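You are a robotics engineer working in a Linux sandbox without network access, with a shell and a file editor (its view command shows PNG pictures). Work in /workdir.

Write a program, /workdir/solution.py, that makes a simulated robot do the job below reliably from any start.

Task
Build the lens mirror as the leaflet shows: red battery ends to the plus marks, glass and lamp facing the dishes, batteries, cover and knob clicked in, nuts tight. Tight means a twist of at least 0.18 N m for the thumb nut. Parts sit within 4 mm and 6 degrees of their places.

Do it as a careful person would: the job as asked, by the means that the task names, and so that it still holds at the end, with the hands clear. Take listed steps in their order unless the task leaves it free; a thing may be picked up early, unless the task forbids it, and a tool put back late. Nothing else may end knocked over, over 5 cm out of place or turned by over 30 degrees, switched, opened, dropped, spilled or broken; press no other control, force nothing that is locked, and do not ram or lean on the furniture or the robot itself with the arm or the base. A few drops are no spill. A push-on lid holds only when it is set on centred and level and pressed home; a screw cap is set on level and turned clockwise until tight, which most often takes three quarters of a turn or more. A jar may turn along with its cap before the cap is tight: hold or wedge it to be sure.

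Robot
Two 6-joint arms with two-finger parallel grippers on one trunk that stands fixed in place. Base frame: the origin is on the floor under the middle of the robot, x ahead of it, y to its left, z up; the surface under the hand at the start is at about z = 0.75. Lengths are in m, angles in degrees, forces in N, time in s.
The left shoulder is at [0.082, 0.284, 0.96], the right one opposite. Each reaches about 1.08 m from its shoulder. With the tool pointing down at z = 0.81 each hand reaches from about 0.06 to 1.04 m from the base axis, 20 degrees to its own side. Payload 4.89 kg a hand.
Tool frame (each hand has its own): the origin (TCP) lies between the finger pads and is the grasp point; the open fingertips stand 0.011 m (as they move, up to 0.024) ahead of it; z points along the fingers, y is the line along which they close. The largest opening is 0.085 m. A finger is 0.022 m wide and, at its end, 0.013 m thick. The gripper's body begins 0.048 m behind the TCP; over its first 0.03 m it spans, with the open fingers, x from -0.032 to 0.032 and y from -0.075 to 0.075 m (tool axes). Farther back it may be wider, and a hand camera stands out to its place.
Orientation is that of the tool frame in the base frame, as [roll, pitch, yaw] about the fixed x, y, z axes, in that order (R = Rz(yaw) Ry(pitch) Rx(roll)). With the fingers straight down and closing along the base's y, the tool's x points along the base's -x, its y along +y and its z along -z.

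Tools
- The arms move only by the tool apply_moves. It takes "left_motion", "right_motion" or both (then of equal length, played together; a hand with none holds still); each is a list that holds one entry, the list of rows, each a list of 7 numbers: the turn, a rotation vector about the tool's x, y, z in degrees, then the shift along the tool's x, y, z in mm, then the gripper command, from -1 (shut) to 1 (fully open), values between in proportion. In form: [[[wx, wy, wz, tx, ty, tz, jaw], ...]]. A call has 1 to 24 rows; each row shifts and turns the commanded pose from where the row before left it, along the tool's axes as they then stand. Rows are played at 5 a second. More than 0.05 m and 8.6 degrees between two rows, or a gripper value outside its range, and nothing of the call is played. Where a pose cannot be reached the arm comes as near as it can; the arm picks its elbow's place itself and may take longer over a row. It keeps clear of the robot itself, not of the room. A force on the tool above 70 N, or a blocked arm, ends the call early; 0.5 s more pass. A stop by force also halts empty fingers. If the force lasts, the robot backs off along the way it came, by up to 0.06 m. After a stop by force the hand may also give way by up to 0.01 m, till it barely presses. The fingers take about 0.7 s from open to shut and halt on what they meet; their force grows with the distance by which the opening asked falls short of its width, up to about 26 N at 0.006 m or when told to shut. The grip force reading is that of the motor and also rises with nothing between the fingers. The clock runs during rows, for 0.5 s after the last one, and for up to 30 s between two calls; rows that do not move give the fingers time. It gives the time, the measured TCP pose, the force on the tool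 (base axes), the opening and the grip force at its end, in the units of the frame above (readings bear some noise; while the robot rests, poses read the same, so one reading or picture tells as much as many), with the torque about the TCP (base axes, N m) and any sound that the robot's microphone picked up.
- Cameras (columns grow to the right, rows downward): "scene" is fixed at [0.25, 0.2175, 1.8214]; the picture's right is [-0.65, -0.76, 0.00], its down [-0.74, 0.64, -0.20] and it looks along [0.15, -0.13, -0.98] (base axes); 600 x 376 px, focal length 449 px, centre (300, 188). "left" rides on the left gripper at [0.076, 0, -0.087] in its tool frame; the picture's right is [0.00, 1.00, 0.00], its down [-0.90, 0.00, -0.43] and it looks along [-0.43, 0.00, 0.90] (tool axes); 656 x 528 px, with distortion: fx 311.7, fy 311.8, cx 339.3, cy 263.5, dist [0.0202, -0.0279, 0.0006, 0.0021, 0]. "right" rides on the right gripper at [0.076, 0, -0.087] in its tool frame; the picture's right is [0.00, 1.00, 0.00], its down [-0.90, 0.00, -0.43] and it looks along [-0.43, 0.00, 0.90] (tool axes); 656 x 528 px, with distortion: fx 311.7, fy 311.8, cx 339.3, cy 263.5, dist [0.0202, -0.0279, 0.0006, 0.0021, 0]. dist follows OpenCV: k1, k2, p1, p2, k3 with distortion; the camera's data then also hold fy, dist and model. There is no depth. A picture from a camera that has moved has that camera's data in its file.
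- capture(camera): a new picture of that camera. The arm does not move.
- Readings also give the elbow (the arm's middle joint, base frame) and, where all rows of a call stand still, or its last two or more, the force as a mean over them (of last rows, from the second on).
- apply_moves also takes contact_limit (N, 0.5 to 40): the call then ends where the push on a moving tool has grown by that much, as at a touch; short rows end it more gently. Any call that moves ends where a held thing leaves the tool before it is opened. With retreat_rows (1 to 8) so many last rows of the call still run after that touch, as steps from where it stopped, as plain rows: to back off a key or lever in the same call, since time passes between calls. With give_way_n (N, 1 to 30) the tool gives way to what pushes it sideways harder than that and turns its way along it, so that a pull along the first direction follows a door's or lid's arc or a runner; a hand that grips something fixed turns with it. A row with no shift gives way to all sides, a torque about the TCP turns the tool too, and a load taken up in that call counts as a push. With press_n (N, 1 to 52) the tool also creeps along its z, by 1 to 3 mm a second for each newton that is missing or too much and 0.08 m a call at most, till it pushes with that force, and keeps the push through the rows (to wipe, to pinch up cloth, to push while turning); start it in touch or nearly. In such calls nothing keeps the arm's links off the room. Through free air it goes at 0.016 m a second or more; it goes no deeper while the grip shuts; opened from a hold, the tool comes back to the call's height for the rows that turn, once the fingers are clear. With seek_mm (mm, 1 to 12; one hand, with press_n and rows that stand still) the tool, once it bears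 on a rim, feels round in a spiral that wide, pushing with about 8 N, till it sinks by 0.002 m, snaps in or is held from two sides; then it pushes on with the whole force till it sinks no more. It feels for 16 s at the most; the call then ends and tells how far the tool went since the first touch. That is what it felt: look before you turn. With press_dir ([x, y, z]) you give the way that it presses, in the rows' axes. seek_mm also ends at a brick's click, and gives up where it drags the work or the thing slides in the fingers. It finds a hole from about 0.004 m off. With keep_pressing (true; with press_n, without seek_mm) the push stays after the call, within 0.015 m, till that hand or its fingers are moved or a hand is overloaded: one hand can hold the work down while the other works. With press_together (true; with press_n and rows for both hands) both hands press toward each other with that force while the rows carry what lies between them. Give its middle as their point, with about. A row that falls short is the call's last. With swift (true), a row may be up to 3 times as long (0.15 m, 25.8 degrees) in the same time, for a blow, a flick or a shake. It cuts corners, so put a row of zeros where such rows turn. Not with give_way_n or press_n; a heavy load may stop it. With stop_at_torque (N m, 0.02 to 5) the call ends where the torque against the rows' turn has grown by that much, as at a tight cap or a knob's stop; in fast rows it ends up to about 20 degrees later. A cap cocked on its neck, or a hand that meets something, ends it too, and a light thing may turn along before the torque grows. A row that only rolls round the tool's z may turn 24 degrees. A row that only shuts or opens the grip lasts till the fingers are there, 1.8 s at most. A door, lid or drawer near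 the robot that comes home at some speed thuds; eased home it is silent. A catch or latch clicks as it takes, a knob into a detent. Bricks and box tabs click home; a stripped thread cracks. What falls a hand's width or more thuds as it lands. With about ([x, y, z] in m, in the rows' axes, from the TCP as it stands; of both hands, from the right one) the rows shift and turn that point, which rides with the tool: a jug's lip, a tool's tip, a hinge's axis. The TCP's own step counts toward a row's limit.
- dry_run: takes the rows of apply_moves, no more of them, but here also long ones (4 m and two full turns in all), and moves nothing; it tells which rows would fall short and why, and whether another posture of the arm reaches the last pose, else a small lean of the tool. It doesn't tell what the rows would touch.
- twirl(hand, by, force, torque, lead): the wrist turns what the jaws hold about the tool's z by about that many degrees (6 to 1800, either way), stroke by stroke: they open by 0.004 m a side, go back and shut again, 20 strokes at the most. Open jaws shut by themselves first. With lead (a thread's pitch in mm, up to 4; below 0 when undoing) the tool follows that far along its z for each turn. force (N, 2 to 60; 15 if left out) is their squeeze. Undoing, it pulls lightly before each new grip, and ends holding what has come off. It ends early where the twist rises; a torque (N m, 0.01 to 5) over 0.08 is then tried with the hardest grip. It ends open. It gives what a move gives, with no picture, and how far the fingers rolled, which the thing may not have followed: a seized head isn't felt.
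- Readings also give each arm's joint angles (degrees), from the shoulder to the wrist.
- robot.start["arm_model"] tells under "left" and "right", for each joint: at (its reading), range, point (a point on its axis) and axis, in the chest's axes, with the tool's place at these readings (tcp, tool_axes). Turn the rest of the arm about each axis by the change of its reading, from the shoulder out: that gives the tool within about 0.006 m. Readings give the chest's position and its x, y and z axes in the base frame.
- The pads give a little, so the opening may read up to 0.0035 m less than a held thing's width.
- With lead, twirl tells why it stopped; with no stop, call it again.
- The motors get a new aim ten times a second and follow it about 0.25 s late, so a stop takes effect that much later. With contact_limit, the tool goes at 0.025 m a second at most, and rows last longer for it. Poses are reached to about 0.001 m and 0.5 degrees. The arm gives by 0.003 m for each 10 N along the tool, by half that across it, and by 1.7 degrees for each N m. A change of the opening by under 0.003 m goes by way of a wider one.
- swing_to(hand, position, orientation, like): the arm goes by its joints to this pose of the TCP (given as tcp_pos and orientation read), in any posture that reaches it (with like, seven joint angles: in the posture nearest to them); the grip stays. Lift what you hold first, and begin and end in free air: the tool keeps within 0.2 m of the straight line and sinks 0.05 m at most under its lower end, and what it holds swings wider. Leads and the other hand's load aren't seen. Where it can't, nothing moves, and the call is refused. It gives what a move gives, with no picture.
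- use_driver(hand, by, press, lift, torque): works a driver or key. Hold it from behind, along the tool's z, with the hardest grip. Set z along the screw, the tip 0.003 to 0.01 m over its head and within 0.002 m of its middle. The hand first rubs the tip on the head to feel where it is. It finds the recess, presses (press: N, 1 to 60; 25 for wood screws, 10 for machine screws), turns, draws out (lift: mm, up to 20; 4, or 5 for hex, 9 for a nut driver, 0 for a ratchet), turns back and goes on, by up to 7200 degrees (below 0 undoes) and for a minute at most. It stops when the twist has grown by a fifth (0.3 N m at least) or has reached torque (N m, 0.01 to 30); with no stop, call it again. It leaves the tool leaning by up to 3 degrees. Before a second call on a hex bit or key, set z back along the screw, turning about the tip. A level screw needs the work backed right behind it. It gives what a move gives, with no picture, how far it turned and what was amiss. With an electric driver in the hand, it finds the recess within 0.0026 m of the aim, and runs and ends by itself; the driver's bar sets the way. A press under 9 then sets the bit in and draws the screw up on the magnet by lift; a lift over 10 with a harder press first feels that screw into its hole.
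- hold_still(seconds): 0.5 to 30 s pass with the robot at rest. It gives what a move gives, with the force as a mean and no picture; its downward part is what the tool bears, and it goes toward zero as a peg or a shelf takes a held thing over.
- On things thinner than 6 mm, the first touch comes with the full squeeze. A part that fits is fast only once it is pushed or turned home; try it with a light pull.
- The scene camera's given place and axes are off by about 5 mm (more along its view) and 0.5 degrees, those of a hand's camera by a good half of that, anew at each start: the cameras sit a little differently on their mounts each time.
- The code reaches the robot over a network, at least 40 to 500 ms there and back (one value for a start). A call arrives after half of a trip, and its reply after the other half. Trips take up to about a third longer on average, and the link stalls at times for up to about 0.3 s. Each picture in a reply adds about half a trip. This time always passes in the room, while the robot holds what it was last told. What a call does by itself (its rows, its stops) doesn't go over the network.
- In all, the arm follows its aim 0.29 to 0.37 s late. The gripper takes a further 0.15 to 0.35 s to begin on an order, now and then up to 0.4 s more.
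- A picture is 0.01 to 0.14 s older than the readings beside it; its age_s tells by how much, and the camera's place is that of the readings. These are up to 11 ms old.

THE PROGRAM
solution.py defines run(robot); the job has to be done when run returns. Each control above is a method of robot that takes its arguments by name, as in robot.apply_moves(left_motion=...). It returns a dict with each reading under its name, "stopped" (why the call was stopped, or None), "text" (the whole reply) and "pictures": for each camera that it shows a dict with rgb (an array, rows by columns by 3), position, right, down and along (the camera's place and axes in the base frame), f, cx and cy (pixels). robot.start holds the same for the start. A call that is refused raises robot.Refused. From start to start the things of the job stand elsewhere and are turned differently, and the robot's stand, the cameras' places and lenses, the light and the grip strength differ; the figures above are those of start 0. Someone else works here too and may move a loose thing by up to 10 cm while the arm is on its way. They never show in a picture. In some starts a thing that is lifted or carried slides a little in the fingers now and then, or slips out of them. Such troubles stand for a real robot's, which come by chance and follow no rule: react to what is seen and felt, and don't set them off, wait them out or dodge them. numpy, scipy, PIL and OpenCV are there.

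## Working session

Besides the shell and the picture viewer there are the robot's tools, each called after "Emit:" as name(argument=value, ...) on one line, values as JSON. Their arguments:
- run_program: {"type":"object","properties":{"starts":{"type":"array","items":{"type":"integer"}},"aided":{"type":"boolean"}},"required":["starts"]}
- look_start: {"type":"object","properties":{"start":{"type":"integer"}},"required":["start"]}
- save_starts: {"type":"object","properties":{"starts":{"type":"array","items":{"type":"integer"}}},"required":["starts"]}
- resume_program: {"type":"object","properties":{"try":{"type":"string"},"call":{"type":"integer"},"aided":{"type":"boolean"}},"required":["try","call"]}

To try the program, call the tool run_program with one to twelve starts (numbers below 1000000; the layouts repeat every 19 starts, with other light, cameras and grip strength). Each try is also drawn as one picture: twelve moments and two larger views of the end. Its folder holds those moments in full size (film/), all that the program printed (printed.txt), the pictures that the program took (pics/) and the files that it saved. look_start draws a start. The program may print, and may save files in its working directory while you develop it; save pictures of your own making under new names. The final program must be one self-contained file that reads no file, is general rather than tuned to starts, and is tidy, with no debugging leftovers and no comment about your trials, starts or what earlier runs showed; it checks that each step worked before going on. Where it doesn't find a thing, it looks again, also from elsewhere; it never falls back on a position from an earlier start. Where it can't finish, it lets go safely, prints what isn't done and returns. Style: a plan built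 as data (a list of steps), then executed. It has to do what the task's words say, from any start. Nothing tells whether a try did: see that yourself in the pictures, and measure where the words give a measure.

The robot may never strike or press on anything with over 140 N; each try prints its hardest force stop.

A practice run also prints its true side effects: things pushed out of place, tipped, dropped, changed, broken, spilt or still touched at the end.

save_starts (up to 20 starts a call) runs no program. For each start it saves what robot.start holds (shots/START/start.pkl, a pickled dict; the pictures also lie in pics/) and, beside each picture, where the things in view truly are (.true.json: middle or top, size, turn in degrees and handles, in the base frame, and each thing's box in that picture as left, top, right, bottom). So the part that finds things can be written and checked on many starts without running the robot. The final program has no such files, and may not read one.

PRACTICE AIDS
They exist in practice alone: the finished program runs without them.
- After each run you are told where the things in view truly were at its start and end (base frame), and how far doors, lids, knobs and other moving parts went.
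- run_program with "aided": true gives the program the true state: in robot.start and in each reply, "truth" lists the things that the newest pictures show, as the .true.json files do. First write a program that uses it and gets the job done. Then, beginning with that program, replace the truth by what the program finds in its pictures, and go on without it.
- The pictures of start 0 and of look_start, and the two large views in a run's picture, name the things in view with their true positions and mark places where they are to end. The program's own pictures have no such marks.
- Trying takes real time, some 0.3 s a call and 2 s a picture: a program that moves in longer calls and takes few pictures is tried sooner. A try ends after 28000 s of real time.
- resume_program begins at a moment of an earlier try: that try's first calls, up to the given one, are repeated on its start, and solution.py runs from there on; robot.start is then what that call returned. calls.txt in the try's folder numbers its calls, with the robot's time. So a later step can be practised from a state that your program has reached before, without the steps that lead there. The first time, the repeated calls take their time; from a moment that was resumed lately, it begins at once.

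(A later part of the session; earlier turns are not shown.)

```bash
cd /workdir; awk '/STEP left nut/{f++} f==1' runs/018_start36/trace.txt | cut -c1-240 | tail -n +16 | head -100
```

```text
[629 1186]    . l apply 1  [23.2, 221.4, -1.0] [178.9, -0.6, 44.7] f [0.3, -0.3, -0.8] tz -0.02 gap 0.0256 
[630 1188]    . l apply 7 {'contact_limit': 12} [22.1, 220.1, 28.8] [178.9, -0.6, 44.7] f [-0.2, -0.7, -0.5] tz -0.04 gap 0.0256 
[630 1188]  LIFTED nut
[632 1190]    . l apply 6  [36.8, 146.4, 40.4] [-180.0, -0.2, 29.7] f [-1.2, -0.7, 0.3] tz -0.03 gap 0.0256 
[634 1195]    . l apply 16  [-2.7, 75.1, 212.0] [-180.0, 0.1, 29.7] f [-0.1, 0.8, -0.1] tz 0.01 top 185 gap 0.0256 
[635 1195]    pic v083 left drift 0.15
[635 1195]   FIT nut ['v083'] 1.5 [73] [62] 0.85 [-3.5,74.7,192.1] [-0.1,-0.2,-15.3] moved [-0.7,-0.3,0.0] [0.0,-0.1,-0.0] 
[635 1195]   HELD 0.85 [73] [-3.5,74.7,192.1] [-0.1,-0.2,-15.3] 0.1 
[635 1195]   HOLD slid 0.8 [0.7,0.5,19.9] [-180.0,0.1,45.0] frame [523.2,-121.8,784.9] [-0.0,0.0,-0.0]
[636 1196]    . l apply 5 {'contact_limit': 8} [-2.8, 76.4, 197.2] [-180.0, 0.1, 29.7] f [-0.5, 0.0, -0.6] tz 0.01 gap 0.0256 
[637 1198]    . l apply 3  [-2.1, 77.4, 197.2] [-180.0, 0.1, 29.7] f [-0.3, 0.0, -1.1] tz 0.0 gap 0.0256 
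[638 1199]    . l apply 3  [-1.8, 76.2, 197.1] [-180.0, 0.1, 29.7] f [-0.7, 0.7, 0.0] tz 0.02 gap 0.0256 
[639 1200]    . l apply 3  [-1.8, 76.2, 197.1] [180.0, 0.1, 29.2] f [-0.3, -0.4, 0.8] tz 0.02 gap 0.0256 
[640 1202]    . l apply 3  [-1.8, 76.2, 197.1] [180.0, 0.1, 29.7] f [-0.5, -0.1, 0.1] tz 0.05 gap 0.0256 
[641 1202]    pic v084 left drift 0.14
[641 1202]   FIT nut ['v084'] 1.5 [73] [52] 0.71 [-2.5,76.0,177.2] [0.0,-0.2,-15.3] moved [-0.0,0.0,-0.0] [0.0,-0.1,-0.0] 
[641 1202]   HELD 0.71 [73] [-2.5,76.0,177.2] [0.0,-0.2,-15.3] 0.1 
[641 1202]   HOLD slid 0.1 [0.7,0.5,19.9] [-180.0,0.2,45.0] frame [523.2,-121.8,784.9] [-0.0,0.0,-0.0]
[642 1203]    . l apply 3  [-3.0, 76.4, 197.2] [180.0, 0.1, 29.7] f [0.8, -0.2, -0.2] tz 0.01 gap 0.0253 
[643 1204]    . l apply 3  [-1.8, 76.5, 197.1] [180.0, 0.1, 29.7] f [-0.3, 0.4, 0.7] tz 0.03 gap 0.0253 
[644 1206]    . l apply 11 {'contact_limit': 2.5} [-2.7, 76.2, 193.6] [-179.9, 0.1, 29.7] f [-0.3, -0.3, 1.0] tz -0.01 gap 0.0253 ['stopped in row 8 (left hand): TOUCH']
[645 1208]    . l apply 6 {'press_n': 5} [-1.5, 76.0, 193.3] [180.0, 0.1, 29.7] f [0.5, 0.2, 6.1] tz -0.02 gap 0.0253 
[645 1208]   height 4.2
[646 1225]    . l apply 6 {'press_n': 5, 'seek_mm': 3} [-1.5, 73.1, 193.6] [179.7, 0.2, 28.9] f [0.5, 1.6, 6.0] tz -0.03 gap 0.0253 ['the left tool went since the first touch: [-0.0001, -0.0026, 0.0]']
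[646 1225]   height 4.5
[646 1225]   height 4.5
[647 1226]    . l apply 3 {'contact_limit': 12} [-2.4, 73.3, 196.4] [179.7, 0.2, 29.4] f [0.6, 0.2, 0.1] tz 0.0 gap 0.0253 
[648 1228]    . l apply 3  [-1.7, 76.7, 197.2] [-179.6, 0.4, 29.9] f [0.7, 0.3, 0.0] tz 0.01 gap 0.0253 
[649 1229]    . l apply 3  [-1.6, 76.9, 196.1] [-179.6, 0.4, 29.9] f [0.0, 0.8, 0.6] tz -0.01 gap 0.0253 
[650 1230]    . l apply 3  [-2.6, 76.6, 197.2] [-179.8, 0.0, 29.4] f [0.2, 0.3, 0.2] tz -0.03 gap 0.0253 
[651 1232]    . l apply 3  [-2.6, 75.6, 197.3] [179.7, 0.2, 29.4] f [-0.6, -1.0, -0.5] tz 0.02 gap 0.0253 
[652 1232]    pic v085 left drift 0.36
[652 1232]   FIT nut ['v085'] 1.5 [72] [52] 0.72 [-3.2,75.5,177.2] [-0.3,-0.5,-15.7] moved [-0.0,0.0,0.0] [0.0,-0.1,-0.0] 
[652 1232]   HELD 0.72 [72] [-3.2,75.5,177.2] [-0.3,-0.5,-15.7] 0.1 
[652 1232]   HOLD slid 0.1 [0.8,0.5,19.9] [-179.9,0.3,45.0] frame [523.2,-121.8,784.9] [-0.0,0.0,-0.0]
[653 1233]    . l apply 3  [-1.6, 76.8, 196.1] [-180.0, 0.7, 29.9] f [-0.3, 0.7, 0.0] tz 0.01 gap 0.0253 
[654 1234]    . l apply 3  [-1.5, 76.5, 197.1] [-179.8, 0.0, 29.9] f [0.2, 0.4, -0.5] tz 0.0 gap 0.0253 
[655 1236]    . l apply 3  [-2.8, 75.6, 197.2] [-179.8, 0.0, 29.9] f [0.4, -0.1, -0.9] tz 0.01 gap 0.0253 
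[656 1237]    . l apply 3  [-1.8, 76.6, 196.9] [180.0, 0.7, 29.4] f [0.9, 0.4, 0.3] tz 0.01 gap 0.0253 
[657 1239]    . l apply 11 {'contact_limit': 2.5} [-1.8, 76.2, 193.6] [180.0, 0.7, 29.4] f [0.2, 0.1, 2.0] tz 0.0 gap 0.0253 ['stopped in row 9 (left hand): TOUCH']
[658 1241]    . l apply 6 {'press_n': 5} [-2.3, 76.1, 193.5] [179.9, 0.6, 29.4] f [0.1, 1.7, 4.7] tz -0.01 gap 0.0253 
[658 1241]   height 4.42
[659 1258]    . l apply 6 {'press_n': 5, 'seek_mm': 3} [0.8, 76.0, 192.9] [179.8, 0.5, 28.7] f [0.4, 0.6, 7.4] tz -0.01 gap 0.0253 ['the left tool went since the first touch: [0.0028, -0.0001, -0.0001]']
[659 1258]   height 3.81
[659 1258]   height 3.81
[660 1259]    . l apply 3 {'contact_limit': 12} [0.6, 76.1, 197.2] [179.8, 0.5, 29.2] f [-0.3, -0.1, 0.0] tz 0.02 gap 0.0253 
[661 1261]    . l apply 3  [-2.8, 75.7, 197.6] [-179.8, 0.3, 29.7] f [1.1, -0.5, -0.2] tz -0.02 gap 0.0253 
[662 1262]    . l apply 3  [-1.7, 76.0, 196.4] [-179.8, 0.3, 29.7] f [1.0, -0.8, 0.9] tz 0.0 gap 0.0253 
[663 1263]    . l apply 3  [-1.6, 77.1, 196.3] [-179.8, 0.3, 29.7] f [-0.5, 0.4, 0.0] tz -0.01 gap 0.0253 
[664 1264]    . l apply 3  [-3.0, 76.1, 197.0] [-179.8, 0.3, 29.7] f [0.3, -0.7, 0.1] tz -0.01 gap 0.0253 
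[665 1264]    pic v086 left drift 0.17
[665 1264]   FIT nut ['v086'] 1.5 [72] [51] 0.71 [-3.7,75.7,177.2] [0.1,-0.2,-15.3] moved [-0.0,-0.0,0.0] [0.0,-0.1,0.0] 
[665 1264]   HELD 0.71 [72] [-3.7,75.7,177.2] [0.1,-0.2,-15.3] 0.1 
[665 1264]   HOLD slid 0.0 [0.8,0.5,19.9] [-179.9,0.4,45.0] frame [523.2,-121.8,784.9] [-0.0,0.0,-0.0]
[666 1266]    . l apply 3  [-1.9, 76.3, 197.2] [179.8, 0.5, 29.7] f [0.8, -0.9, -0.6] tz -0.02 gap 0.0253 
[667 1267]    . l apply 3  [-2.0, 77.1, 197.3] [-179.8, 0.3, 29.7] f [-0.8, 0.5, -1.2] tz 0.0 gap 0.0253 
[668 1268]    . l apply 3  [-2.0, 77.1, 197.3] [-179.8, 0.3, 29.7] f [-0.7, -0.5, -0.9] tz -0.02 gap 0.0253 
[669 1270]    . l apply 3  [-1.8, 76.4, 197.2] [179.8, 0.5, 29.7] f [1.2, 0.6, 0.3] tz 0.02 gap 0.0253 
[670 1272]    . l apply 11 {'contact_limit': 2.5} [-2.6, 76.3, 193.5] [179.8, 0.5, 29.7] f [-0.3, -0.4, 0.7] tz 0.02 gap 0.0253 ['stopped in row 9 (left hand): TOUCH']
[671 1274]    . l apply 6 {'press_n': 5} [-2.3, 76.2, 193.3] [179.7, 0.5, 29.7] f [0.2, 0.5, 4.6] tz -0.02 gap 0.0253 
[671 1274]   height 4.23
[672 1291]    . l apply 6 {'press_n': 5, 'seek_mm': 3} [1.1, 76.2, 193.2] [179.8, 0.5, 28.8] f [-0.7, 1.1, 5.4] tz 0.0 gap 0.0253 ['the left tool went since the first touch: [0.0032, -0.0002, 0.0]']
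[672 1291]   height 4.13
[672 1291]   height 4.13
[673 1292]    . l apply 3 {'contact_limit': 12} [-0.1, 76.9, 196.8] [179.8, 0.5, 29.4] f [-0.5, 0.1, 0.2] tz 0.0 gap 0.0253 
[674 1293]    . l apply 3  [-1.4, 76.4, 197.4] [-179.7, 0.3, 29.9] f [0.5, 0.6, -0.4] tz 0.0 gap 0.0253 
[675 1294]    . l apply 3  [-1.4, 76.4, 197.4] [-179.7, 0.3, 29.9] f [0.5, -0.3, 0.1] tz 0.04 gap 0.0253 
[676 1296]    . l apply 3  [-1.4, 76.5, 197.4] [179.8, 0.5, 29.4] f [-0.1, -0.2, 0.0] tz -0.02 gap 0.0253 
[677 1297]    . l apply 3  [-2.3, 75.2, 196.4] [-179.7, 0.3, 29.9] f [-0.3, 1.5, 0.0] tz -0.04 gap 0.0253 
[678 1297]    pic v087 left drift 0.29
[678 1297]   FIT nut ['v087'] 1.5 [72] [49] 0.68 [-3.2,75.2,176.5] [0.1,-0.2,-15.1] moved [-0.0,0.0,0.0] [-0.0,-0.0,0.0] 
[678 1297]   HELD 0.68 [72] [-3.2,75.2,176.5] [0.1,-0.2,-15.1] 0.1 
[678 1297]   HOLD slid 0.0 [0.9,0.5,19.9] [-179.9,0.4,45.0] frame [523.2,-121.8,784.9] [-0.0,0.0,-0.0]
[679 1298]    . l apply 3  [-1.5, 76.3, 197.5] [179.8, 0.5, 29.4] f [-0.6, 0.4, -0.3] tz -0.02 gap 0.0253 
[680 1300]    . l apply 3  [-2.6, 76.4, 197.3] [-179.7, 0.3, 29.4] f [0.7, 0.3, 0.0] tz -0.02 gap 0.0253 
[681 1301]    . l apply 3  [-2.6, 76.5, 197.3] [179.8, 0.5, 29.9] f [0.2, 0.8, 0.1] tz 0.0 gap 0.0253 
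[682 1302]    . l apply 3  [-2.8, 76.5, 196.2] [-179.7, 0.3, 29.9] f [0.6, 0.2, -0.2] tz 0.01 gap 0.0253 
[682 1302] TROUBLE <run_path>.Trouble: the nut does not go in
[684 1309]    . l apply 22  [-78.2, -179.5, 25.1] [179.9, 0.4, 0.0] f [-0.5, 0.7, -1.0] tz -0.03 top 192 gap 0.0253 
[685 1309]    pic v088 left drift 0.63
[685 1309]   FIT nut ['v088'] 1.5 [72] [70] 0.97 [-78.7,-179.1,5.8] [-0.4,-0.2,-45.0] moved [0.1,-0.0,0.1] [-0.0,0.3,0.0] 
[685 1309]   HELD 0.97 [72] [-78.7,-179.1,5.8] [-0.4,-0.2,-45.0] 0.1 
[685 1309]   HOLD slid 0.2 [0.7,0.4,19.8] [-179.9,0.1,45.0] frame [523.2,-121.8,784.9] [-0.0,0.0,-0.0]
[686 1311]    . l apply 5 {'contact_limit': 8} [-80.3, -180.6, 9.0] [179.9, 0.0, -0.5] f [0.6, -0.4, 0.4] tz -0.04 gap 0.0253 
[687 1312]    . l apply 3  [-79.4, -180.6, 8.9] [-179.6, 0.0, 0.0] f [-0.3, -0.5, -0.3] tz -0.01 gap 0.0253 
[688 1314]    . l apply 3  [-79.4, -180.6, 9.9] [-179.6, 0.0, 0.0] f [0.3, 0.0, 0.4] tz -0.01 gap 0.0253 
[689 1315]    . l apply 3  [-78.7, -180.2, 8.5] [179.9, 0.0, 0.0] f [1.1, 0.3, -0.2] tz 0.0 gap 0.0253 
[690 1316]    . l apply 3  [-78.5, -179.7, 9.9] [-179.6, 0.5, 0.0] f [0.1, -0.6, 0.1] tz 0.02 gap 0.0253 
[691 1316]    pic v089 left drift 0.14
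[691 1316]   FIT nut ['v089'] 1.5 [72] [61] 0.85 [-79.3,-179.5,-10.0] [-0.2,0.3,-45.0] moved [0.0,0.0,0.0] [-0.0,0.1,0.0] 
[691 1316]   HELD 0.85 [72] [-79.3,-179.5,-10.0] [-0.2,0.3,-45.0] 0.1 
[691 1316]   HOLD slid 0.1 [0.6,0.3,19.8] [-179.9,0.0,45.0] frame [523.2,-121.8,784.9] [-0.0,0.0,-0.0]
[692 1318]    . l apply 3  [-79.8, -180.6, 10.1] [179.9, 0.0, 0.0] f [0.8, 0.1, 0.2] tz 0.01 gap 0.0253 
[693 1319]    . l apply 3  [-79.7, -179.5, 9.0] [179.9, 0.0, 0.0] f [-0.3, -0.1, -0.6] tz 0.01 gap 0.0253 
[694 1320]    . l apply 3  [-79.8, -180.6, 8.9] [179.9, 0.0, 0.0] f [0.7, -0.7, -0.2] tz -0.01 gap 0.0253 
[695 1321]    . l apply 3  [-79.9, -180.6, 8.9] [-179.6, 0.0, 0.0] f [1.0, -0.7, 0.3] tz 0.01 gap 0.0253 
[696 1324]    . l apply 8 {'contact_limit': 3} [-78.7, -179.6, -1.6] [-179.6, 0.0, 0.0] f [-0.5, -0.7, -0.5] tz -0.02 gap 0.0253 ['stopped in row 8 (left hand): TOUCH']
[697 1325]    . l apply 1  [-78.7, -179.7, -1.6] [-179.6, 0.0, 0.0] f [0.0, 0.0, 0.3] tz 0.03 gap 0.0404 
[698 1327]    . l apply 7 {'contact_limit': 12} [-79.5, -179.7, 24.9] [-179.6, 0.0, 0.0] f [-0.4, 1.0, -0.1] tz -0.03 gap 0.0404 
[700 1329]    . l apply 6  [-73.2, -180.4, 66.2] [179.9, 0.0, 0.0] f [-1.1, 0.4, -0.8] tz -0.02 gap 0.0404 
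```

```bash
cd /workdir; ls; wc -l src/*.py; ls runs | tail -30; ls dev backup
```

```text
backup
dev
pics
runs
shots
solution.py
src
start0
tmp
   184 src/a_geometry.py
   156 src/b1_parts.py
    47 src/b2_hand.py
   236 src/c_vision.py
   267 src/d_search.py
   213 src/e_arm.py
   300 src/f_bench.py
   715 src/g_build.py
  2118 total
015_start6
015_start9
016_start10
016_start12
016_start2
016_start6
017_start19
017_start20
017_start21
017_start22
017_start23
017_start24
017_start25
017_start26
017_start27
017_start28
017_start29
017_start30
018_start31
018_start32
018_start33
018_start34
018_start35
018_start36
018_start37
018_start38
018_start39
018_start40
018_start41
018_start42
backup:
src_008
src_011
src_012
src_014
src_016
src_017
src_018

dev:
audit.py
build.py
calib0.py
drop.py
drop_bat.py
drop_post.py
e1.py
e10.py
e11.py
e12.py
e13.py
e14.py
e15.py
e2.py
e3.py
e4.py
e5.py
e6.py
e7.py
e8.py
e9.py
ed.py
exp1.py
exp2.py
exp3.py
exp4.py
exp5.py
exp6.py
exp7.py
explib.py
explib2.py
fake.py
lib.py
lib_old.py
meas1.py
mont.py
practice.py
practice1.py
sets.py
sheet.py
state.py
t_arms.py
t_basin.py
t_cal.py
t_cal2.py
t_cal3.py
t_cal4.py
t_dims.py
t_dims2.py
t_dims3.py
t_dis.py
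t_drift.py
t_find.py
t_flat.py
t_foot.py
t_hand.py
t_held.py
t_hold.py
t_lay.py
t_miss.py
t_park.py
t_plan.py
t_rack.py
t_right.py
t_right2.py
t_rods.py
t_seat.py
t_slides.py
t_stock.py
t_why.py
t_why2.py
t_x.py
t_y.py
t_z.py
tight.py
trace.py
util.py
vis0.py
```

```bash
cd /workdir; cat src/g_build.py
```

```text
# ---------------------------------------------------------------------------------------------------------------
# Getting about, and looking
# ---------------------------------------------------------------------------------------------------------------

KIT = {POST: 2, MIRROR: 1, BAR: 1, BLUE_DISH: 1, GREEN_DISH: 1, BATTERY: 3, KNOB: 1, NUT: 2, COVER: 1}
FALLEN = {POST: FALLEN_POST, NUT: NUT_ON_RIM}
FOOT_HEIGHT = 0.75 - TABLE_TOP

# Where the left camera stands (mm) and how its hand is turned (yaw, pitch); the right one mirrors it.
# The first looks are in the base frame, the others in the foot's.
FIRST_LOOKS = [((400, 280, 1230), 0, 12), ((520, 120, 1250), 0, 20), ((380, 100, 1250), 0, 0)]
SURVEY_LOOKS = [((-100, 360, 317), 0, 0), ((170, 360, 317), 0, 25), ((170, 130, 317), 0, 25), ((-100, 130, 317), 0, 0)]
CALIBRATION_LOOKS = [((-120, -44, 215), 20, -5), ((-25, 95, 260), -75, 5), ((75, 65, 260), -140, 5),
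                     ((55, -32, 250), -30, 40)]
SEARCH_SPOTS = [np.array([x, y, 0.0]) * MM for y in (0, 170, 340, -170, -340) for x in (180, 30, -120)]


class Scout:
    """Moves the hands through free air, and keeps track of what stands on the bench."""

    def __init__(self, robot):
        self.arms = [Arm(robot, side) for side in ('left', 'right')]
        self.bench = Bench()
        self.grasp = None

    def travel(self, arm, goal, beyond=None, rest=4):
        """Takes a hand to a goal by a clear way, if there is one from which it could go on to a pose beyond.

        Returns whether it did.
        """
        for other in self.arms:
            if other is not arm and distance(other.pose, other.home) > 0.02:
                self.park(other)
        onward = [goal] if beyond is None else eased(goal, raised(beyond, -8 * MM))
        with contextlib.suppress(OutOfReach):
            for poses in itertools.islice(self.bench.routes(arm, goal, self.grasp), 0, 6, 2):
                if arm.can_follow(poses + onward):
                    arm.glide(poses, rest)
                    return True
        return False

    def park(self, arm):
        for _ in range(4):
            with contextlib.suppress(OutOfReach):
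                for poses in self.bench.routes(arm, arm.home):
                    if arm.can_follow(poses + [arm.home]):
                        return arm.glide(poses)
            if arm.pose[2, 3] < arm.home[2, 3]:
                arm.rise(30 * MM)
        raise Trouble(f'the {arm.side} hand has no clear way back')

    def look_from(self, arm, tools):
        """A list with the picture from the first of some poses that the arm can get to, or with none."""
        for tool in itertools.islice(tools, 12):
            if self.travel(arm, tool, rest=0 if arm.opening < WIDEST else 4):
                arm.set_opening(WIDEST)
                return [arm.capture()]
        return []

    def look_round(self, arm, looks, frame=np.eye(4)):
        """Pictures from those of some camera places that the arm can get to, or near to."""
        views, obstacles = [], self.bench.obstacles()

        def roomy(tool):
            return np.isfinite(self.bench.burden(arm, tool, WIDEST, obstacles))

        for (x, y, z), yaw, pitch in looks:
            camera = turn('z', arm.outward * yaw) @ turn('y', pitch) @ POINTING_DOWN @ arm.mount
            tool = frame @ at(np.array([x, arm.outward * y, z]) * MM, camera) @ inverse(arm.mount)
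            tools = (shift(ahead, 0, height) @ tool for ahead in (0.0, 0.05) for height in (0.0, 0.04, 0.08))
            views += self.look_from(arm, filter(roomy, tools))
        return views

    def look_at(self, arms, points, but=(), count=2):
        """Pictures of some points from different sides, by the first of some arms that has room to take them."""
        others = [solid for part in self.bench.parts if part not in but for solid in part.solids()]
        views = []
        for arm in arms:
            for _ in range(count - len(views)):
                views += self.look_from(arm, self.bench.viewpoints(arm, points, others + self.bench.leaflet, views))
        return views

    def look_about(self, spot):
        """Pictures of the ground round a spot."""
        points = np.array([*spot[:2], ground(spot)]) + np.array([[-50, -50, 0], [0, 0, 10], [50, 50, 0]]) * MM
        return self.look_at(sorted(self.arms, key=lambda arm: -arm.outward * spot[1]), points, count=3)

    def calibrate_on(self, arm, views):
        """Calibrates an arm on its views. If the foot then misses their edges, it is found anew for a second try."""
        arm.align()
        blockers, foot = self.bench.blockers(), np.eye(4)
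        for _ in range(2):
            arm.frame, arm.camera_error = calibrate(inverse(foot) @ arm.frame, views, blockers)
            for view in views:
                view.place(arm.frame, arm.camera_error)
            if fit(FOOT, np.eye(4), views, blockers, np.zeros(6), (1.5,)).share > 0.7:
                return
            foot = find_foot(views)
            if foot is None:
                break
        raise Trouble(f'the {arm.side} camera does not make out the foot')

    def get_bearings(self):
        """Finds the foot, calibrates both cameras on it, and finds the leaflet and the parts."""
        base = shift(-0.47, 0, -FOOT_HEIGHT)
        for arm in self.arms:
            arm.frame = base
            arm.go_to(raised(arm.pose, max(0.0, 1.12 - arm.reading[2, 3])))
        views = {arm: [] for arm in self.arms}
        for look in FIRST_LOOKS:
            for arm in self.arms[::-1]:
                views[arm] += self.look_round(arm, [look], base)
            foot = find_foot(sum(views.values(), []))
            if foot is not None:
                break
        else:
            raise Trouble('the foot is not to be seen')
        self.bench.parts = [Part(kind, rack) for kind in KIT for rack in kind.racks]
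        for arm in self.arms:
            arm.frame = inverse(foot) @ base
        overview = []
        for arm in self.arms:
            views[arm] += self.look_round(arm, SURVEY_LOOKS)
            overview += views[arm]
            views[arm] += self.look_round(arm, CALIBRATION_LOOKS)
            self.calibrate_on(arm, views[arm])
        self.bench.parts, self.bench.leaflet = [], [find_leaflet(overview) or LEAFLET_AT_NEAREST]
        self.take_stock(sum(views.values(), []))

    def refit(self, part, views, doubt, reaches=(6, 3, 2, 1.5), pivot=None, guess=np.eye(4)):
        """Fits a part anew, beginning from its pose as changed by a guess."""
        if part.kind is MIRROR and len(views) == 1:
            # A hand over the mirror sees it edge on, and so does not see how it is turned about its own axis.
            doubt = (*doubt[:3], 0, *doubt[4:])
        blockers = self.bench.blockers(part) + FOOT_SOLIDS
        return fit(part.kind, guess @ part.pose, views, blockers, doubt, reaches, pivot)

    def take_stock(self, views):
        """Corrects the loose parts by some pictures, strikes out those that are gone, and searches for missing ones."""
        bench = self.bench
        for part in [part for part in bench.parts if not part.built]:
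            found = self.refit(part, views, (2, 2, 1, 2, 2, 2), (4, 2.5, 1.5))
            if np.count_nonzero(found.seen > 30) > 1:
                if found.share > 0.7:
                    part.pose = found.pose
                elif found.share < 0.25:
                    bench.lose(part)
        for kind in KIT if views else ():
            self.search_for(kind, views)

    def search_for(self, kind, views):
        """Adds the missing parts of a kind that some pictures show. One that has gone astray may have fallen over."""
        bench = self.bench
        known = [part for part in bench.parts if part.kind.proper is kind]
        stances = [kind] + ([FALLEN[kind]] if kind in FALLEN and kind in bench.astray else [])
        finds = [(found.score * (1.5 if stance is kind else 1), Part(stance, found.pose))
                 for stance in stances if len(known) < KIT[kind]
                 for found in find_parts(stance, views, bench.blockers(), KIT[kind] - len(known), bench.places(stance))]
        for _, part in sorted(finds, key=lambda find: -find[0]):
            if len(known) < KIT[kind] and not any(map(part.overlaps, known)):
                # A nut that seems to have sunk into the ground by the height of its collar lies on its head.
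                if part.kind is NUT and part.pose[2, 3] < ground(part.pose[:3, 3]) + 4.8 * MM:
                    part.kind = NUT_ON_HEAD
                known.append(part)
                bench.parts.append(part)
                bench.astray.pop(kind, None)

    def searches(self, kind):
        """Sets of new pictures in which a part may show: where one last was, from high up, and spot by spot."""
        if kind in self.bench.astray:
            yield self.look_about(self.bench.astray[kind].middle())
        yield [view for arm in self.arms for view in self.look_round(arm, SURVEY_LOOKS)]
        yield from map(self.look_about, SEARCH_SPOTS)

    def locate(self, kind):
        """The loose parts of a kind. They are looked for if one has gone astray, or if none is known."""
        if kind in self.bench.astray or not self.bench.loose(kind):
            for views in self.searches(kind):
                self.take_stock(views)
                if kind not in self.bench.astray and self.bench.loose(kind):
                    break
        self.bench.astray.pop(kind, None)
        if not self.bench.loose(kind):
            raise Missing(f'no {kind.name} is to be seen')
        return self.bench.loose(kind)

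    def look_closely(self, arm, parts, count):
        points = np.vstack([carry(part.pose, part.kind.skin[::9]) for part in parts])
        views = self.look_at(sorted(self.arms, key=lambda other: other is not arm), points, parts, count)
        if not views:
            raise Trouble('the hands have no room to look')
        return views

    def inspect(self, arm, parts):
        """Looks at parts from two sides and fits them anew. Returns those that are not to be made out.

        The first of them may also sit somewhat higher or lower than it is thought to.
        """
        views, unclear = self.look_closely(arm, parts, 2), []
        for part in parts:
            doubt = (0.3, 0.3, 2, 2, 2, 2) if part.kind is POST else (2, 2, 2, 2, 2, 2)
            heights = (0, -6, 6) if part is parts[0] else (0,)
            found = likeliest([self.refit(part, views, doubt, guess=place(0, 0, height)) for height in heights])
            if found.share > 0.4:
                part.pose = found.pose
            else:
                unclear.append(part)
        return unclear


# ---------------------------------------------------------------------------------------------------------------
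# Taking, carrying and putting down
# ---------------------------------------------------------------------------------------------------------------

class Handler(Scout):
    """Handles one part at a time: that of `grasp`."""

    def approach(self, parts, seats):
        """Brings a hand over one of some parts. Returns the grasp, and whether it can put it into one of the seats."""
        for aims in (seats, ()):
            tried = []
            for grasp in self.bench.grasps(self.arms, parts, aims):
                arm, goal = grasp.arm, grasp.part.pose @ grasp.hold
                if not any(side == arm.side and distance(goal, other) < 0.03 and apart(goal, other) < 10
                           for side, other in tried):
                    tried.append((arm.side, goal))
                    arm.set_opening(grasp.opening)
                    if self.travel(arm, grasp.part.pose @ raised(grasp.hold, APPROACH), goal):
                        return grasp, bool(aims)
        self.nudge(parts[0])
        raise Trouble(f'the fingers had no room at the {parts[0].kind.name}')

    def nudge(self, part):
        """Gently pushes a part that the fingers cannot get round, if it is there. It then has to be found again."""
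        gone = self.inspect(self.arms[int(part.middle()[1] < 0)], [part])
        for arm, first, last in () if gone else itertools.islice(self.bench.nudges(self.arms, part), 0, 60, 5):
            arm.set_opening(0.0)
            if self.travel(arm, raised(first, 30 * MM), first):
                self.bench.failures.append((arm.side, first))
                if not arm.feel(first, 4, 3 * MM):
                    arm.feel(last, 6, 2 * MM)
                arm.rise(APPROACH)
                break
        self.bench.lose(part)

    def pick_up(self, grasp):
        """With the hand over a part: sees that it still lies there, grips it and lifts it."""
        arm, part = grasp.arm, grasp.part
        found = self.refit(part, [arm.capture()], (2, 2, 1, 3, 3, 3))
        if found.share < 0.45 or distance(found.pose, part.pose) > 4 * MM:
            self.bench.lose(part)
            raise Trouble(f'the {part.kind.name} is no longer where it was')
        part.pose = found.pose
        goal = part.pose @ grasp.hold
        try:
            arm.settle(part.pose @ raised(grasp.hold, APPROACH - 5 * MM))
            if arm.feel(goal, 6, 4 * MM) and distance(arm.pose, goal) > 3 * MM:
                raise Trouble(f'the fingers met something on their way to the {part.kind.name}')
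            arm.settle(goal)
            miss = (inverse(goal) @ arm.pose)[:3, 3]
            grasp.hold = grasp.hold @ shift(miss[0], 0, miss[2])
            arm.set_opening(0.0)
            if not grasp.firm() or arm.rise(30 * MM) or not grasp.firm():
                raise Trouble(f'the {part.kind.name} did not come up with the fingers')
        except Trouble:
            self.bench.failures.append((arm.side, goal))
            self.bench.lose(part)
            arm.set_opening(grasp.opening)
            arm.rise(APPROACH)
            raise
        self.grasp = grasp

    def fetch(self, kind, seats):
        """Takes a part so that it can go into one of some seats; where that cannot be, it is first laid elsewhere.

        A part that has fallen over is righted first, and one that has fallen on the foot is taken before others.
        """
        for _ in range(7):
            parts = self.locate(kind)
            fallen = [part for part in parts if part.kind.righted]
            on_foot = [part for part in parts if (ground(part.kind.corners(part.pose)) > BOARD_TOP).any()]
            aims = self.bench.free_spots(fallen[0], righting=True) if fallen else seats
            grasp, suits = self.approach(fallen[:1] or on_foot or parts, aims)
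            self.pick_up(grasp)
            if not suits:
                self.lay_aside()
            elif fallen:
                self.stand_up()
            else:
                return
        raise Trouble(f'the {kind.name} cannot be held as it has to be')

    def check_held(self):
        if not self.grasp.firm():
            raise Trouble(f'the {self.grasp.part.kind.name} slipped from the fingers')
< truncated lines 296-387 >
....arms, part)
        spot = self.hold_over(spots, depth)
        arm.lower(depth + 3 * MM, 3, 2 * MM)
        if part.kind.racks and self.height_over(spot) > 5 * MM:
            arm.press(8, seek_mm=4)
        return self.let_go(10 * MM)

    def lay_aside(self):
        arm = self.grasp.arm
        for part in self.inspect(arm, [self.put_down()]):
            self.bench.lose(part)

    def stand_up(self):
        """Sets a fallen part down the right way up, and looks how it stands. The fingers tell a post's sides apart."""
        arm, (kind, stance) = self.grasp.arm, self.grasp.part.kind.righted
        roll = turn('z', 90 if kind is POST and arm.gap > 18.9 * MM else 0)
        part = self.put_down(righting=True)
        part.kind, part.pose = kind, part.pose @ inverse(stance) @ roll
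        views = self.look_closely(arm, [part], 3)
        self.bench.lose(part)
        self.take_stock(views)

    def recover(self):
        """After trouble: puts down a part that is still held, or notes one that has fallen."""
        if self.grasp and self.grasp.firm():
            try:
                self.lay_aside()
            except Trouble as trouble:
                print(f'  {trouble}')
        if self.grasp and self.grasp.firm():
            self.grasp.arm.lower(0.25, 3, 3 * MM)
            self.bench.lose(self.let_go())
        if self.grasp:
            grasp, self.grasp = self.grasp, None
            grasp.part.pose = grasp.arm.pose @ inverse(grasp.hold)
            self.bench.lose(grasp.part)
            grasp.arm.set_opening(grasp.let_go)
            grasp.arm.rise(30 * MM)


# ---------------------------------------------------------------------------------------------------------------
# Building
# ---------------------------------------------------------------------------------------------------------------

STUD_TIP = np.array([0, 4, 187]) * MM
NUT_PITCH, NUT_TORQUE, LEAST_NUT_TORQUE, LAST_STROKE = 1.0 * MM, 0.3, 0.2, 60
TRIES = 7


@dataclass(eq=False)
class Step:
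    """A step of the leaflet: a part of a kind goes into its seat, in the foot's frame.

    put: the way in which the held part is put there.
    entry: how high over the seat (mm) the part first meets what guides it.
    push: the force (N) that presses it home; none for a part that only has to be let down.
    clicks: whether it clicks in.
    slack: how high over the seat (mm) it may come to rest in the fingers and still count as in.
    release: how high over the seat (mm) the fingers let go of it.
    on_posts: whether its seat goes with the tops of the posts.
    fasten: what is done to it once the fingers have let go.
    """
    name: str
    kind: Kind
    seat: np.ndarray
    put: Callable
    entry: float
    push: float = 0.0
    clicks: bool = False
    slack: float = 2.0
    release: float = 0.0
    on_posts: bool = False
    fasten: Callable = None

    def met_by(self, part, lift=0.0, most_miss=4.0, most_angle=6.0):
        """Whether a part is near enough (mm, degrees) to this seat, or to a height (mm) over it."""
        kind = self.kind
        axes = [2] if kind.twins is SPINS else [0] if kind.rolls else [0, 2]
        angle = min(max(angle_between(part.pose[:3, axis], (self.seat @ twin)[:3, axis]) for axis in axes)
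                    for twin in kind.twins)
        miss = np.linalg.norm(part.middle() - Part(kind, raised(self.seat, lift * MM)).middle())
        return part.kind is kind and miss < most_miss * MM and angle < most_angle

    def begun_by(self, part):
        """Whether a part that nobody has put there lies in this seat, and at most has to be made fast."""
        return self.met_by(part, 3, 6, 15) if self.fasten else self.met_by(part) and not self.clicks


class Builder(Handler):
    """Carries out the steps of a plan. `placed` holds the part that has been put in for each of them so far."""

    def __init__(self, robot, plan):
        super().__init__(robot)
        self.plan, self.placed, self.done = plan, {}, []
        self.worker = self.arms[0]

    def posts(self):
        return [part for part in self.placed.values() if part.kind is POST]

    def seats(self, step, height=0.0):
        """The poses in which a part is right for a step, or a height (mm) over them."""
        seat = step.seat
        if step.on_posts:
            studs = sorted((carry(post.pose, STUD_TIP) for post in self.posts()), key=lambda stud: stud[1])
            middle = studs[int(seat[1, 3] > 0)] if step.kind is NUT else np.mean(studs, 0)
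            across = studs[1] - studs[0]
            seat = at((*middle[:2], seat[2, 3]), turned(np.arctan2(-across[0], across[1]) * UP) @ seat)
        return [raised(seat, height * MM) @ twin for twin in step.kind.twins]

    # -- Putting the held part in ------------------------------------------------------------------------------

    def lay_on(self, step):
        """For a battery: it is laid on its clips."""
        hover = (step.entry + 3) * MM
        self.hold_over(self.seats(step), hover, step.release * MM)
        self.worker.lower(hover - 4 * MM, 3, 2 * MM)
        self.check_held()

    def push_in(self, step):
        """Lowers the part into its seat and presses it home; where it bears on a rim, it feels for the way in."""
        arm, hover = self.worker, (step.entry + 3) * MM
        seat = self.hold_over(self.seats(step, step.release), hover)

        def home():
            return self.height_over(seat) < step.slack * MM and (not step.clicks or 'snap' in arm.sounds)

        for _ in range(3):
            arm.sounds = ''
            if not arm.lower(9 * MM, 2.5, 1 * MM) and hover > 7 * MM:
                arm.lower(self.height_over(seat) + 2 * MM, 4, 2 * MM)
            self.check_held()
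            if step.push or self.height_over(seat) < hover - 9 * MM:
                arm.press(step.push or 5)
            if step.push and not home():
                arm.press(step.push, seek_mm=3)
            self.check_held()
            if home():
                return
            arm.rise(hover + 2 * MM - self.height_over(seat))
            self.line_up(seat, hover)
        raise Trouble(f'the {step.kind.name} does not go in')

    def stand_in(self, step):
        """For a part that has play in its seat: it is set straight once it is in."""
        self.push_in(step)
        upright = step.seat @ self.grasp.hold
        self.worker.go_to(at((*upright[:2, 3], self.worker.pose[2, 3]), upright), rest=2)

    # -- Making it fast ----------------------------------------------------------------------------------------

    def reach_over(self, tools, opening):
        """Brings the working hand, or else the other, over the roomiest of some poses. Returns that pose."""
        obstacles = self.bench.obstacles()
        for arm in sorted(self.arms, key=lambda arm: arm is not self.worker):
            options = (([self.bench.burden(arm, raised(tool, 25 * MM), opening, obstacles)], tool) for tool in tools)
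            for tool in cheapest_first(options):
                arm.set_opening(opening)
                if self.travel(arm, raised(tool, 25 * MM), tool):
                    self.worker = arm
                    return tool
        raise Trouble('the fingers have no room')

    def press_in(self, step, part):
        """Presses a battery into its clips with the shut fingers."""
        part.pose = raised(step.seat, 5 * MM)
        top = raised(step.seat, 7 * MM + tip_reach(0.0))
        tool = self.reach_over([top @ turn('z', yaw) @ POINTING_DOWN for yaw in (90, -90)], 0.0)
        arm = self.worker
        arm.sounds = ''
        arm.settle(raised(tool, 18 * MM))
        arm.lower(20 * MM, 6, 2 * MM)
        arm.press(step.push)
        if 'snap' not in arm.sounds:
            arm.press(2 * step.push)
        height = (arm.pose - tool)[2, 3]
        arm.rise(30 * MM)
        if 'snap' not in arm.sounds and height > 1.5 * MM:
            self.take_back(step)
            raise Trouble('the battery did not click in')
        part.pose = step.seat

    def centre_on(self, nut, back=0):
        """Sets the open fingers round a nut, turned back by an angle, where a picture shows it: the posts have play."""
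        arm, grip = self.worker, NUT.grips[0]
        found = self.refit(nut, [arm.capture()], (4, 4, 0.3, 1, 1, 0), (10, 6, 3, 2, 1.5))
        if found.share > 0.4:
            nut.pose = at(found.pose[:3, 3], np.eye(4))
        middle = raised(nut.pose, grip.tips * MM + tip_reach(grip.width * MM))
        tool = middle @ turn('z', heading(arm.pose @ POINTING_DOWN) + back) @ POINTING_DOWN
        arm.go_to(at((*tool[:2, 3], arm.pose[2, 3]), tool))
        if distance(arm.pose, tool) > 5 * MM and arm.feel(tool, 6, 3 * MM) and distance(arm.pose, tool) > 3 * MM:
            arm.rise(30 * MM)
            raise Trouble('the fingers met something on their way to the nut')
        arm.settle(tool)

    def screw_down(self, step, nut):
        """Turns a nut down its stud, and then on with the hardest grip until it is felt to be tight."""
        nut.pose = at(nut.pose[:3, 3], np.eye(4))
        top, opening = raised(nut.pose, tip_reach(NUT.grips[0].width * MM)), (NUT.grips[0].width + 12) * MM
        self.reach_over([top @ spin @ POINTING_DOWN for spin in SPINS], opening)
        arm, twist = self.worker, 0.0
        for _ in range(12):
            self.centre_on(nut)
            rolled, stopped = arm.twirl(720, NUT_PITCH, NUT_TORQUE)
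            nut.pose = raised(nut.pose, -min(NUT_PITCH * rolled / 360, (nut.pose - step.seat)[2, 3]))
            if stopped:
                arm.set_opening(opening)
                cramped = arm.joints_for(arm.pose @ turn('z', LAST_STROKE), arm.joints) is None
                self.centre_on(nut, LAST_STROKE * cramped)
                arm.set_opening(0.0)
                twist = arm.wring(LAST_STROKE, NUT_TORQUE)
                arm.set_opening(opening)
                break
        arm.rise(30 * MM)
        if twist < LEAST_NUT_TORQUE:
            raise Trouble('the nut does not get tight')

    # -- Following the plan ------------------------------------------------------------------------------------

    def take_back(self, step):
        """Counts the part of a step as loose again, and as lying nobody knows quite where."""
        self.bench.lose(self.placed.pop(step))

    def check(self, step):
        """Looks whether the part of a step sits right, and how the posts stand by now."""
        part = self.placed[step]
        posts = [post for post in self.posts() if post is not part]
        if part in self.inspect(self.worker, [part] + posts):
            self.take_back(step)
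            raise Trouble(f'the {part.kind.name} is not to be seen in its seat')
        if not step.met_by(part):
            if not (step.clicks or step.kind is NUT):
                self.placed.pop(step).built = False
            raise Trouble(f'the {part.kind.name} does not sit right')

    def find_for(self, kind):
        """Finds the loose parts of a kind. One that has slipped into an empty seat counts as put there."""
        steps = [step for step in self.plan if step.kind is kind and step not in self.placed]
        self.bench.seats = {kind: [self.seats(step, 3 if step.fasten else 0)[0] for step in steps]}
        for part, step in itertools.product(self.locate(kind), steps):
            if step.begun_by(part):
                self.placed[step], part.built = part, True

    def carry_out(self, step):
        """One attempt at a step; a part that is in its seat already stays there."""
        if step not in self.placed:
            self.find_for(step.kind)
        if step not in self.placed:
            self.fetch(step.kind, self.seats(step, step.release))
            self.worker = self.grasp.arm
            step.put(self, step)
            self.placed[step] = self.grasp.part
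            self.grasp.part.built = True
            self.let_go()
        if step.fasten:
            step.fasten(self, step, self.placed[step])
        self.check(step)

    def follow_plan(self):
        """Carries out the steps in their order, as far as it can."""
        for step in self.plan:
            for _ in range(TRIES):
                try:
                    self.carry_out(step)
                    break
                except Trouble as trouble:
                    print(f'  {step.name}: {trouble}')
                    self.recover()
                    if isinstance(trouble, Missing):
                        return
            else:
                return
            self.done.append(step)
            print(f'done: {step.name}')

    def review(self):
        """Looks over the whole mirror once more. A step whose part is seen out of place no longer counts as done."""
        steps = [step for step in self.done if step.kind is not BATTERY]
        unclear = self.inspect(self.worker, [self.placed[step] for step in steps]) if steps else []
        for step in steps:
            if self.placed[step] not in unclear and not step.met_by(self.placed[step]):
                self.done.remove(step)

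    def stand_back(self):
        """Puts down whatever is still held, and takes both hands out of the way."""
        for action in (self.recover, *(functools.partial(self.park, arm) for arm in self.arms)):
            try:
                action()
            except Trouble as trouble:
                print(trouble)


def battery_step(name, y):
    return Step(name, BATTERY, place(35, y, -12.5), Builder.lay_on, 20, push=12, release=18.5, fasten=Builder.press_in)


def nut_step(name, y):
    return Step(name, NUT, place(-4, y, 163.2), Builder.push_in, 5, push=5, release=6, on_posts=True,
                fasten=Builder.screw_down)


PLAN = [
    battery_step('middle battery', 0),
    battery_step('left battery', 22),
    battery_step('right battery', -22),
    Step('battery cover', COVER, place(35, 0, -2), Builder.push_in, 2.5, push=14, clicks=True, slack=5),
    Step('dimmer knob', KNOB, place(-42, 0, 8.3), Builder.push_in, 9.5, push=14, clicks=True, slack=5),
    Step('blue dish', BLUE_DISH, place(-42, 48, 2.2), Builder.push_in, 6, push=6),
    Step('green dish', GREEN_DISH, place(-42, -48, 2.2), Builder.push_in, 6, push=6),
    Step('right post', POST, place(-4, -72, -20, 180), Builder.stand_in, 20, push=8),
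    Step('left post', POST, place(-4, 72, -20), Builder.stand_in, 20, push=8),
    Step('mirror', MIRROR, place(-4, 0, 75.3), Builder.stand_in, 78, slack=8, on_posts=True),
    Step('lamp bar', BAR, place(-4, 0, 149.2), Builder.stand_in, 25, on_posts=True),
    nut_step('right nut', -76),
    nut_step('left nut', 76),
]


def run(robot):
    builder = Builder(robot, PLAN)
    try:
        builder.get_bearings()
        builder.follow_plan()
        builder.review()
    except Trouble as trouble:
        print(trouble)
    builder.stand_back()
    left = [step.name for step in PLAN if step not in builder.done]
    print(f'not done: {", ".join(left)}' if left else 'the lens mirror is built')
```

```bash
cd /workdir; sed -n 290,392p src/g_build.py
```

```text
                return
        raise Trouble(f'the {kind.name} cannot be held as it has to be')

    def check_held(self):
        if not self.grasp.firm():
            raise Trouble(f'the {self.grasp.part.kind.name} slipped from the fingers')

    def fit_held(self, part, view):
        """Fits a part between the pads. It may have slid down, and if that does not explain the picture, swung."""
        closing = view.tool[:3, 1]
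        level = unit(np.cross(closing, UP))
        middle = carry(view.tool, (tip_reach(view.gap) - 8 * MM) * UP)
        pads = with_axes(middle, [level, closing, np.cross(level, closing)])
        overlap = (part.kind.corners(part.pose)[:, 2].max() - pads[2, 3]) / MM + 8
        fits = [self.refit(part, [view], (1.5, 0.3, 0.5, 0.4, 1.5, 0.7), (4, 2.5, 1.5), pads)]
        for swings in ((0,), (10, -10, 20, -20)):
            guesses = [pads @ turn('y', swing) @ inverse(pads) @ place(0, 0, -drop)
                       for swing in swings for drop in np.arange(0, min(overlap - 4, 37), 6)]
            fits += [self.refit(part, [view], (2.5, 0.3, 6, 0.4, 12, 0.7), (12, 8, 5, 3, 2, 1.5), pads, guess)
                     for guess in guesses]
            if likeliest(fits).share > 0.6:
                break
        return likeliest(fits)

    def measure_hold(self):
        """Takes a picture to see where the foot is and how the part sits in the fingers. Returns how far it slid."""
        self.check_held()
        arm, part, load = self.grasp.arm, self.grasp.part, self.grasp.load
        view = arm.capture()
        part.pose = view.tool @ inverse(self.grasp.hold)
        found = self.fit_held(part, view)
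        if found.share < 0.35:
            raise Trouble(f'the {part.kind.name} is not to be made out in the fingers')
        part.pose = found.pose
        self.grasp.hold = inverse(part.pose) @ view.tool
        foot = fit(FOOT, np.eye(4), [view], self.bench.blockers(), (0.7, 0.7, 0.1, 0, 0, 0.3), (4, 2.5, 1.5))
        if foot.share > 0.7 and foot.matched.sum() > 80:
            arm.frame = inverse(foot.pose) @ arm.frame
        return np.linalg.norm(self.grasp.load - load, axis=1).max()

    def keep_low(self, goal):
        """Carries the held part to beside a high goal before it is raised, so that it would not fall far on the way."""
        arm = self.grasp.arm
        if carry(goal, self.grasp.load)[:, 2].min() > 80 * MM > carry(arm.pose, self.grasp.load)[:, 2].min():
            any(self.travel(arm, tool, rest=0) for tool in itertools.islice(self.bench.hoists(self.grasp, goal), 3))

    def carry_over(self, seats, height, release):
        """Carries the held part to a height over the best of some seats. Returns that seat."""
        grasp = self.grasp
        for seat in itertools.islice(self.bench.good_seats(grasp, seats, release), 12):
            goal = raised(seat, height) @ grasp.hold
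            self.keep_low(goal)
            if self.travel(grasp.arm, goal, raised(seat, release) @ grasp.hold):
                return seat
        raise Trouble(f'the {grasp.part.kind.name} sits awkwardly in the fingers')

    def line_up(self, seat, height):
        """Holds the part exactly at a height over a seat, as it is seen to sit in the fingers."""
        grasp, arm, aim = self.grasp, self.grasp.arm, raised(seat, height)
        for tolerance in (1.2, 2, 3, 4):
            blocked = distance(arm.pose, aim @ grasp.hold) > 5 * MM and arm.feel(aim @ grasp.hold, 8, 4 * MM)
            if blocked:
                arm.rise(15 * MM)
            else:
                arm.settle(aim @ grasp.hold)
            if self.measure_hold() < tolerance * MM and not blocked:
                return arm.settle(aim @ grasp.hold)
        raise Trouble(f'the {grasp.part.kind.name} cannot be lined up')

    def hold_over(self, seats, height, release=0.0):
        """Carries the held part to a height over the best of some seats, lined up with it. Returns that seat."""
        for _ in range(3):
            seat = self.carry_over(seats, height + 15 * MM, release)
            if self.measure_hold() < 6 * MM and list(self.bench.good_seats(self.grasp, [seat], release)):
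                break
        self.line_up(seat, height)
        return seat

    def height_over(self, seat):
        return (self.grasp.arm.pose @ inverse(self.grasp.hold) - seat)[2, 3]

    def let_go(self, spare=0.0):
        """Opens the fingers, with some room to spare, and draws them clear of the part. Returns the part."""
        grasp, self.grasp = self.grasp, None
        arm, part = grasp.arm, grasp.part
        part.pose = arm.pose @ inverse(grasp.hold)
        arm.set_opening(grasp.let_go + spare)
        one_finger_under = abs(arm.pose[2, 1]) > 0.4
        if one_finger_under:
            arm.feel(arm.pose @ shift(z=-30 * MM), 12, 5 * MM)
        arm.rise(max(part.kind.corners(part.pose)[:, 2].max() + 40 * MM - arm.pose[2, 3], 20 * MM))
        return part

    def put_down(self, righting=False):
        """Sets the held part down where there is room round it, or into a rack. Returns the part."""
        arm, part = self.grasp.arm, self.grasp.part
        depth = (28 if part.kind.racks else 10) * MM
        spots = self.bench.free_spots(part, righting) if righting else self.bench.handy_spots(self.arms, part)
        spot = self.hold_over(spots, depth)
        arm.lower(depth + 3 * MM, 3, 2 * MM)
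        if part.kind.racks and self.height_over(spot) > 5 * MM:
            arm.press(8, seek_mm=4)
        return self.let_go(10 * MM)
```

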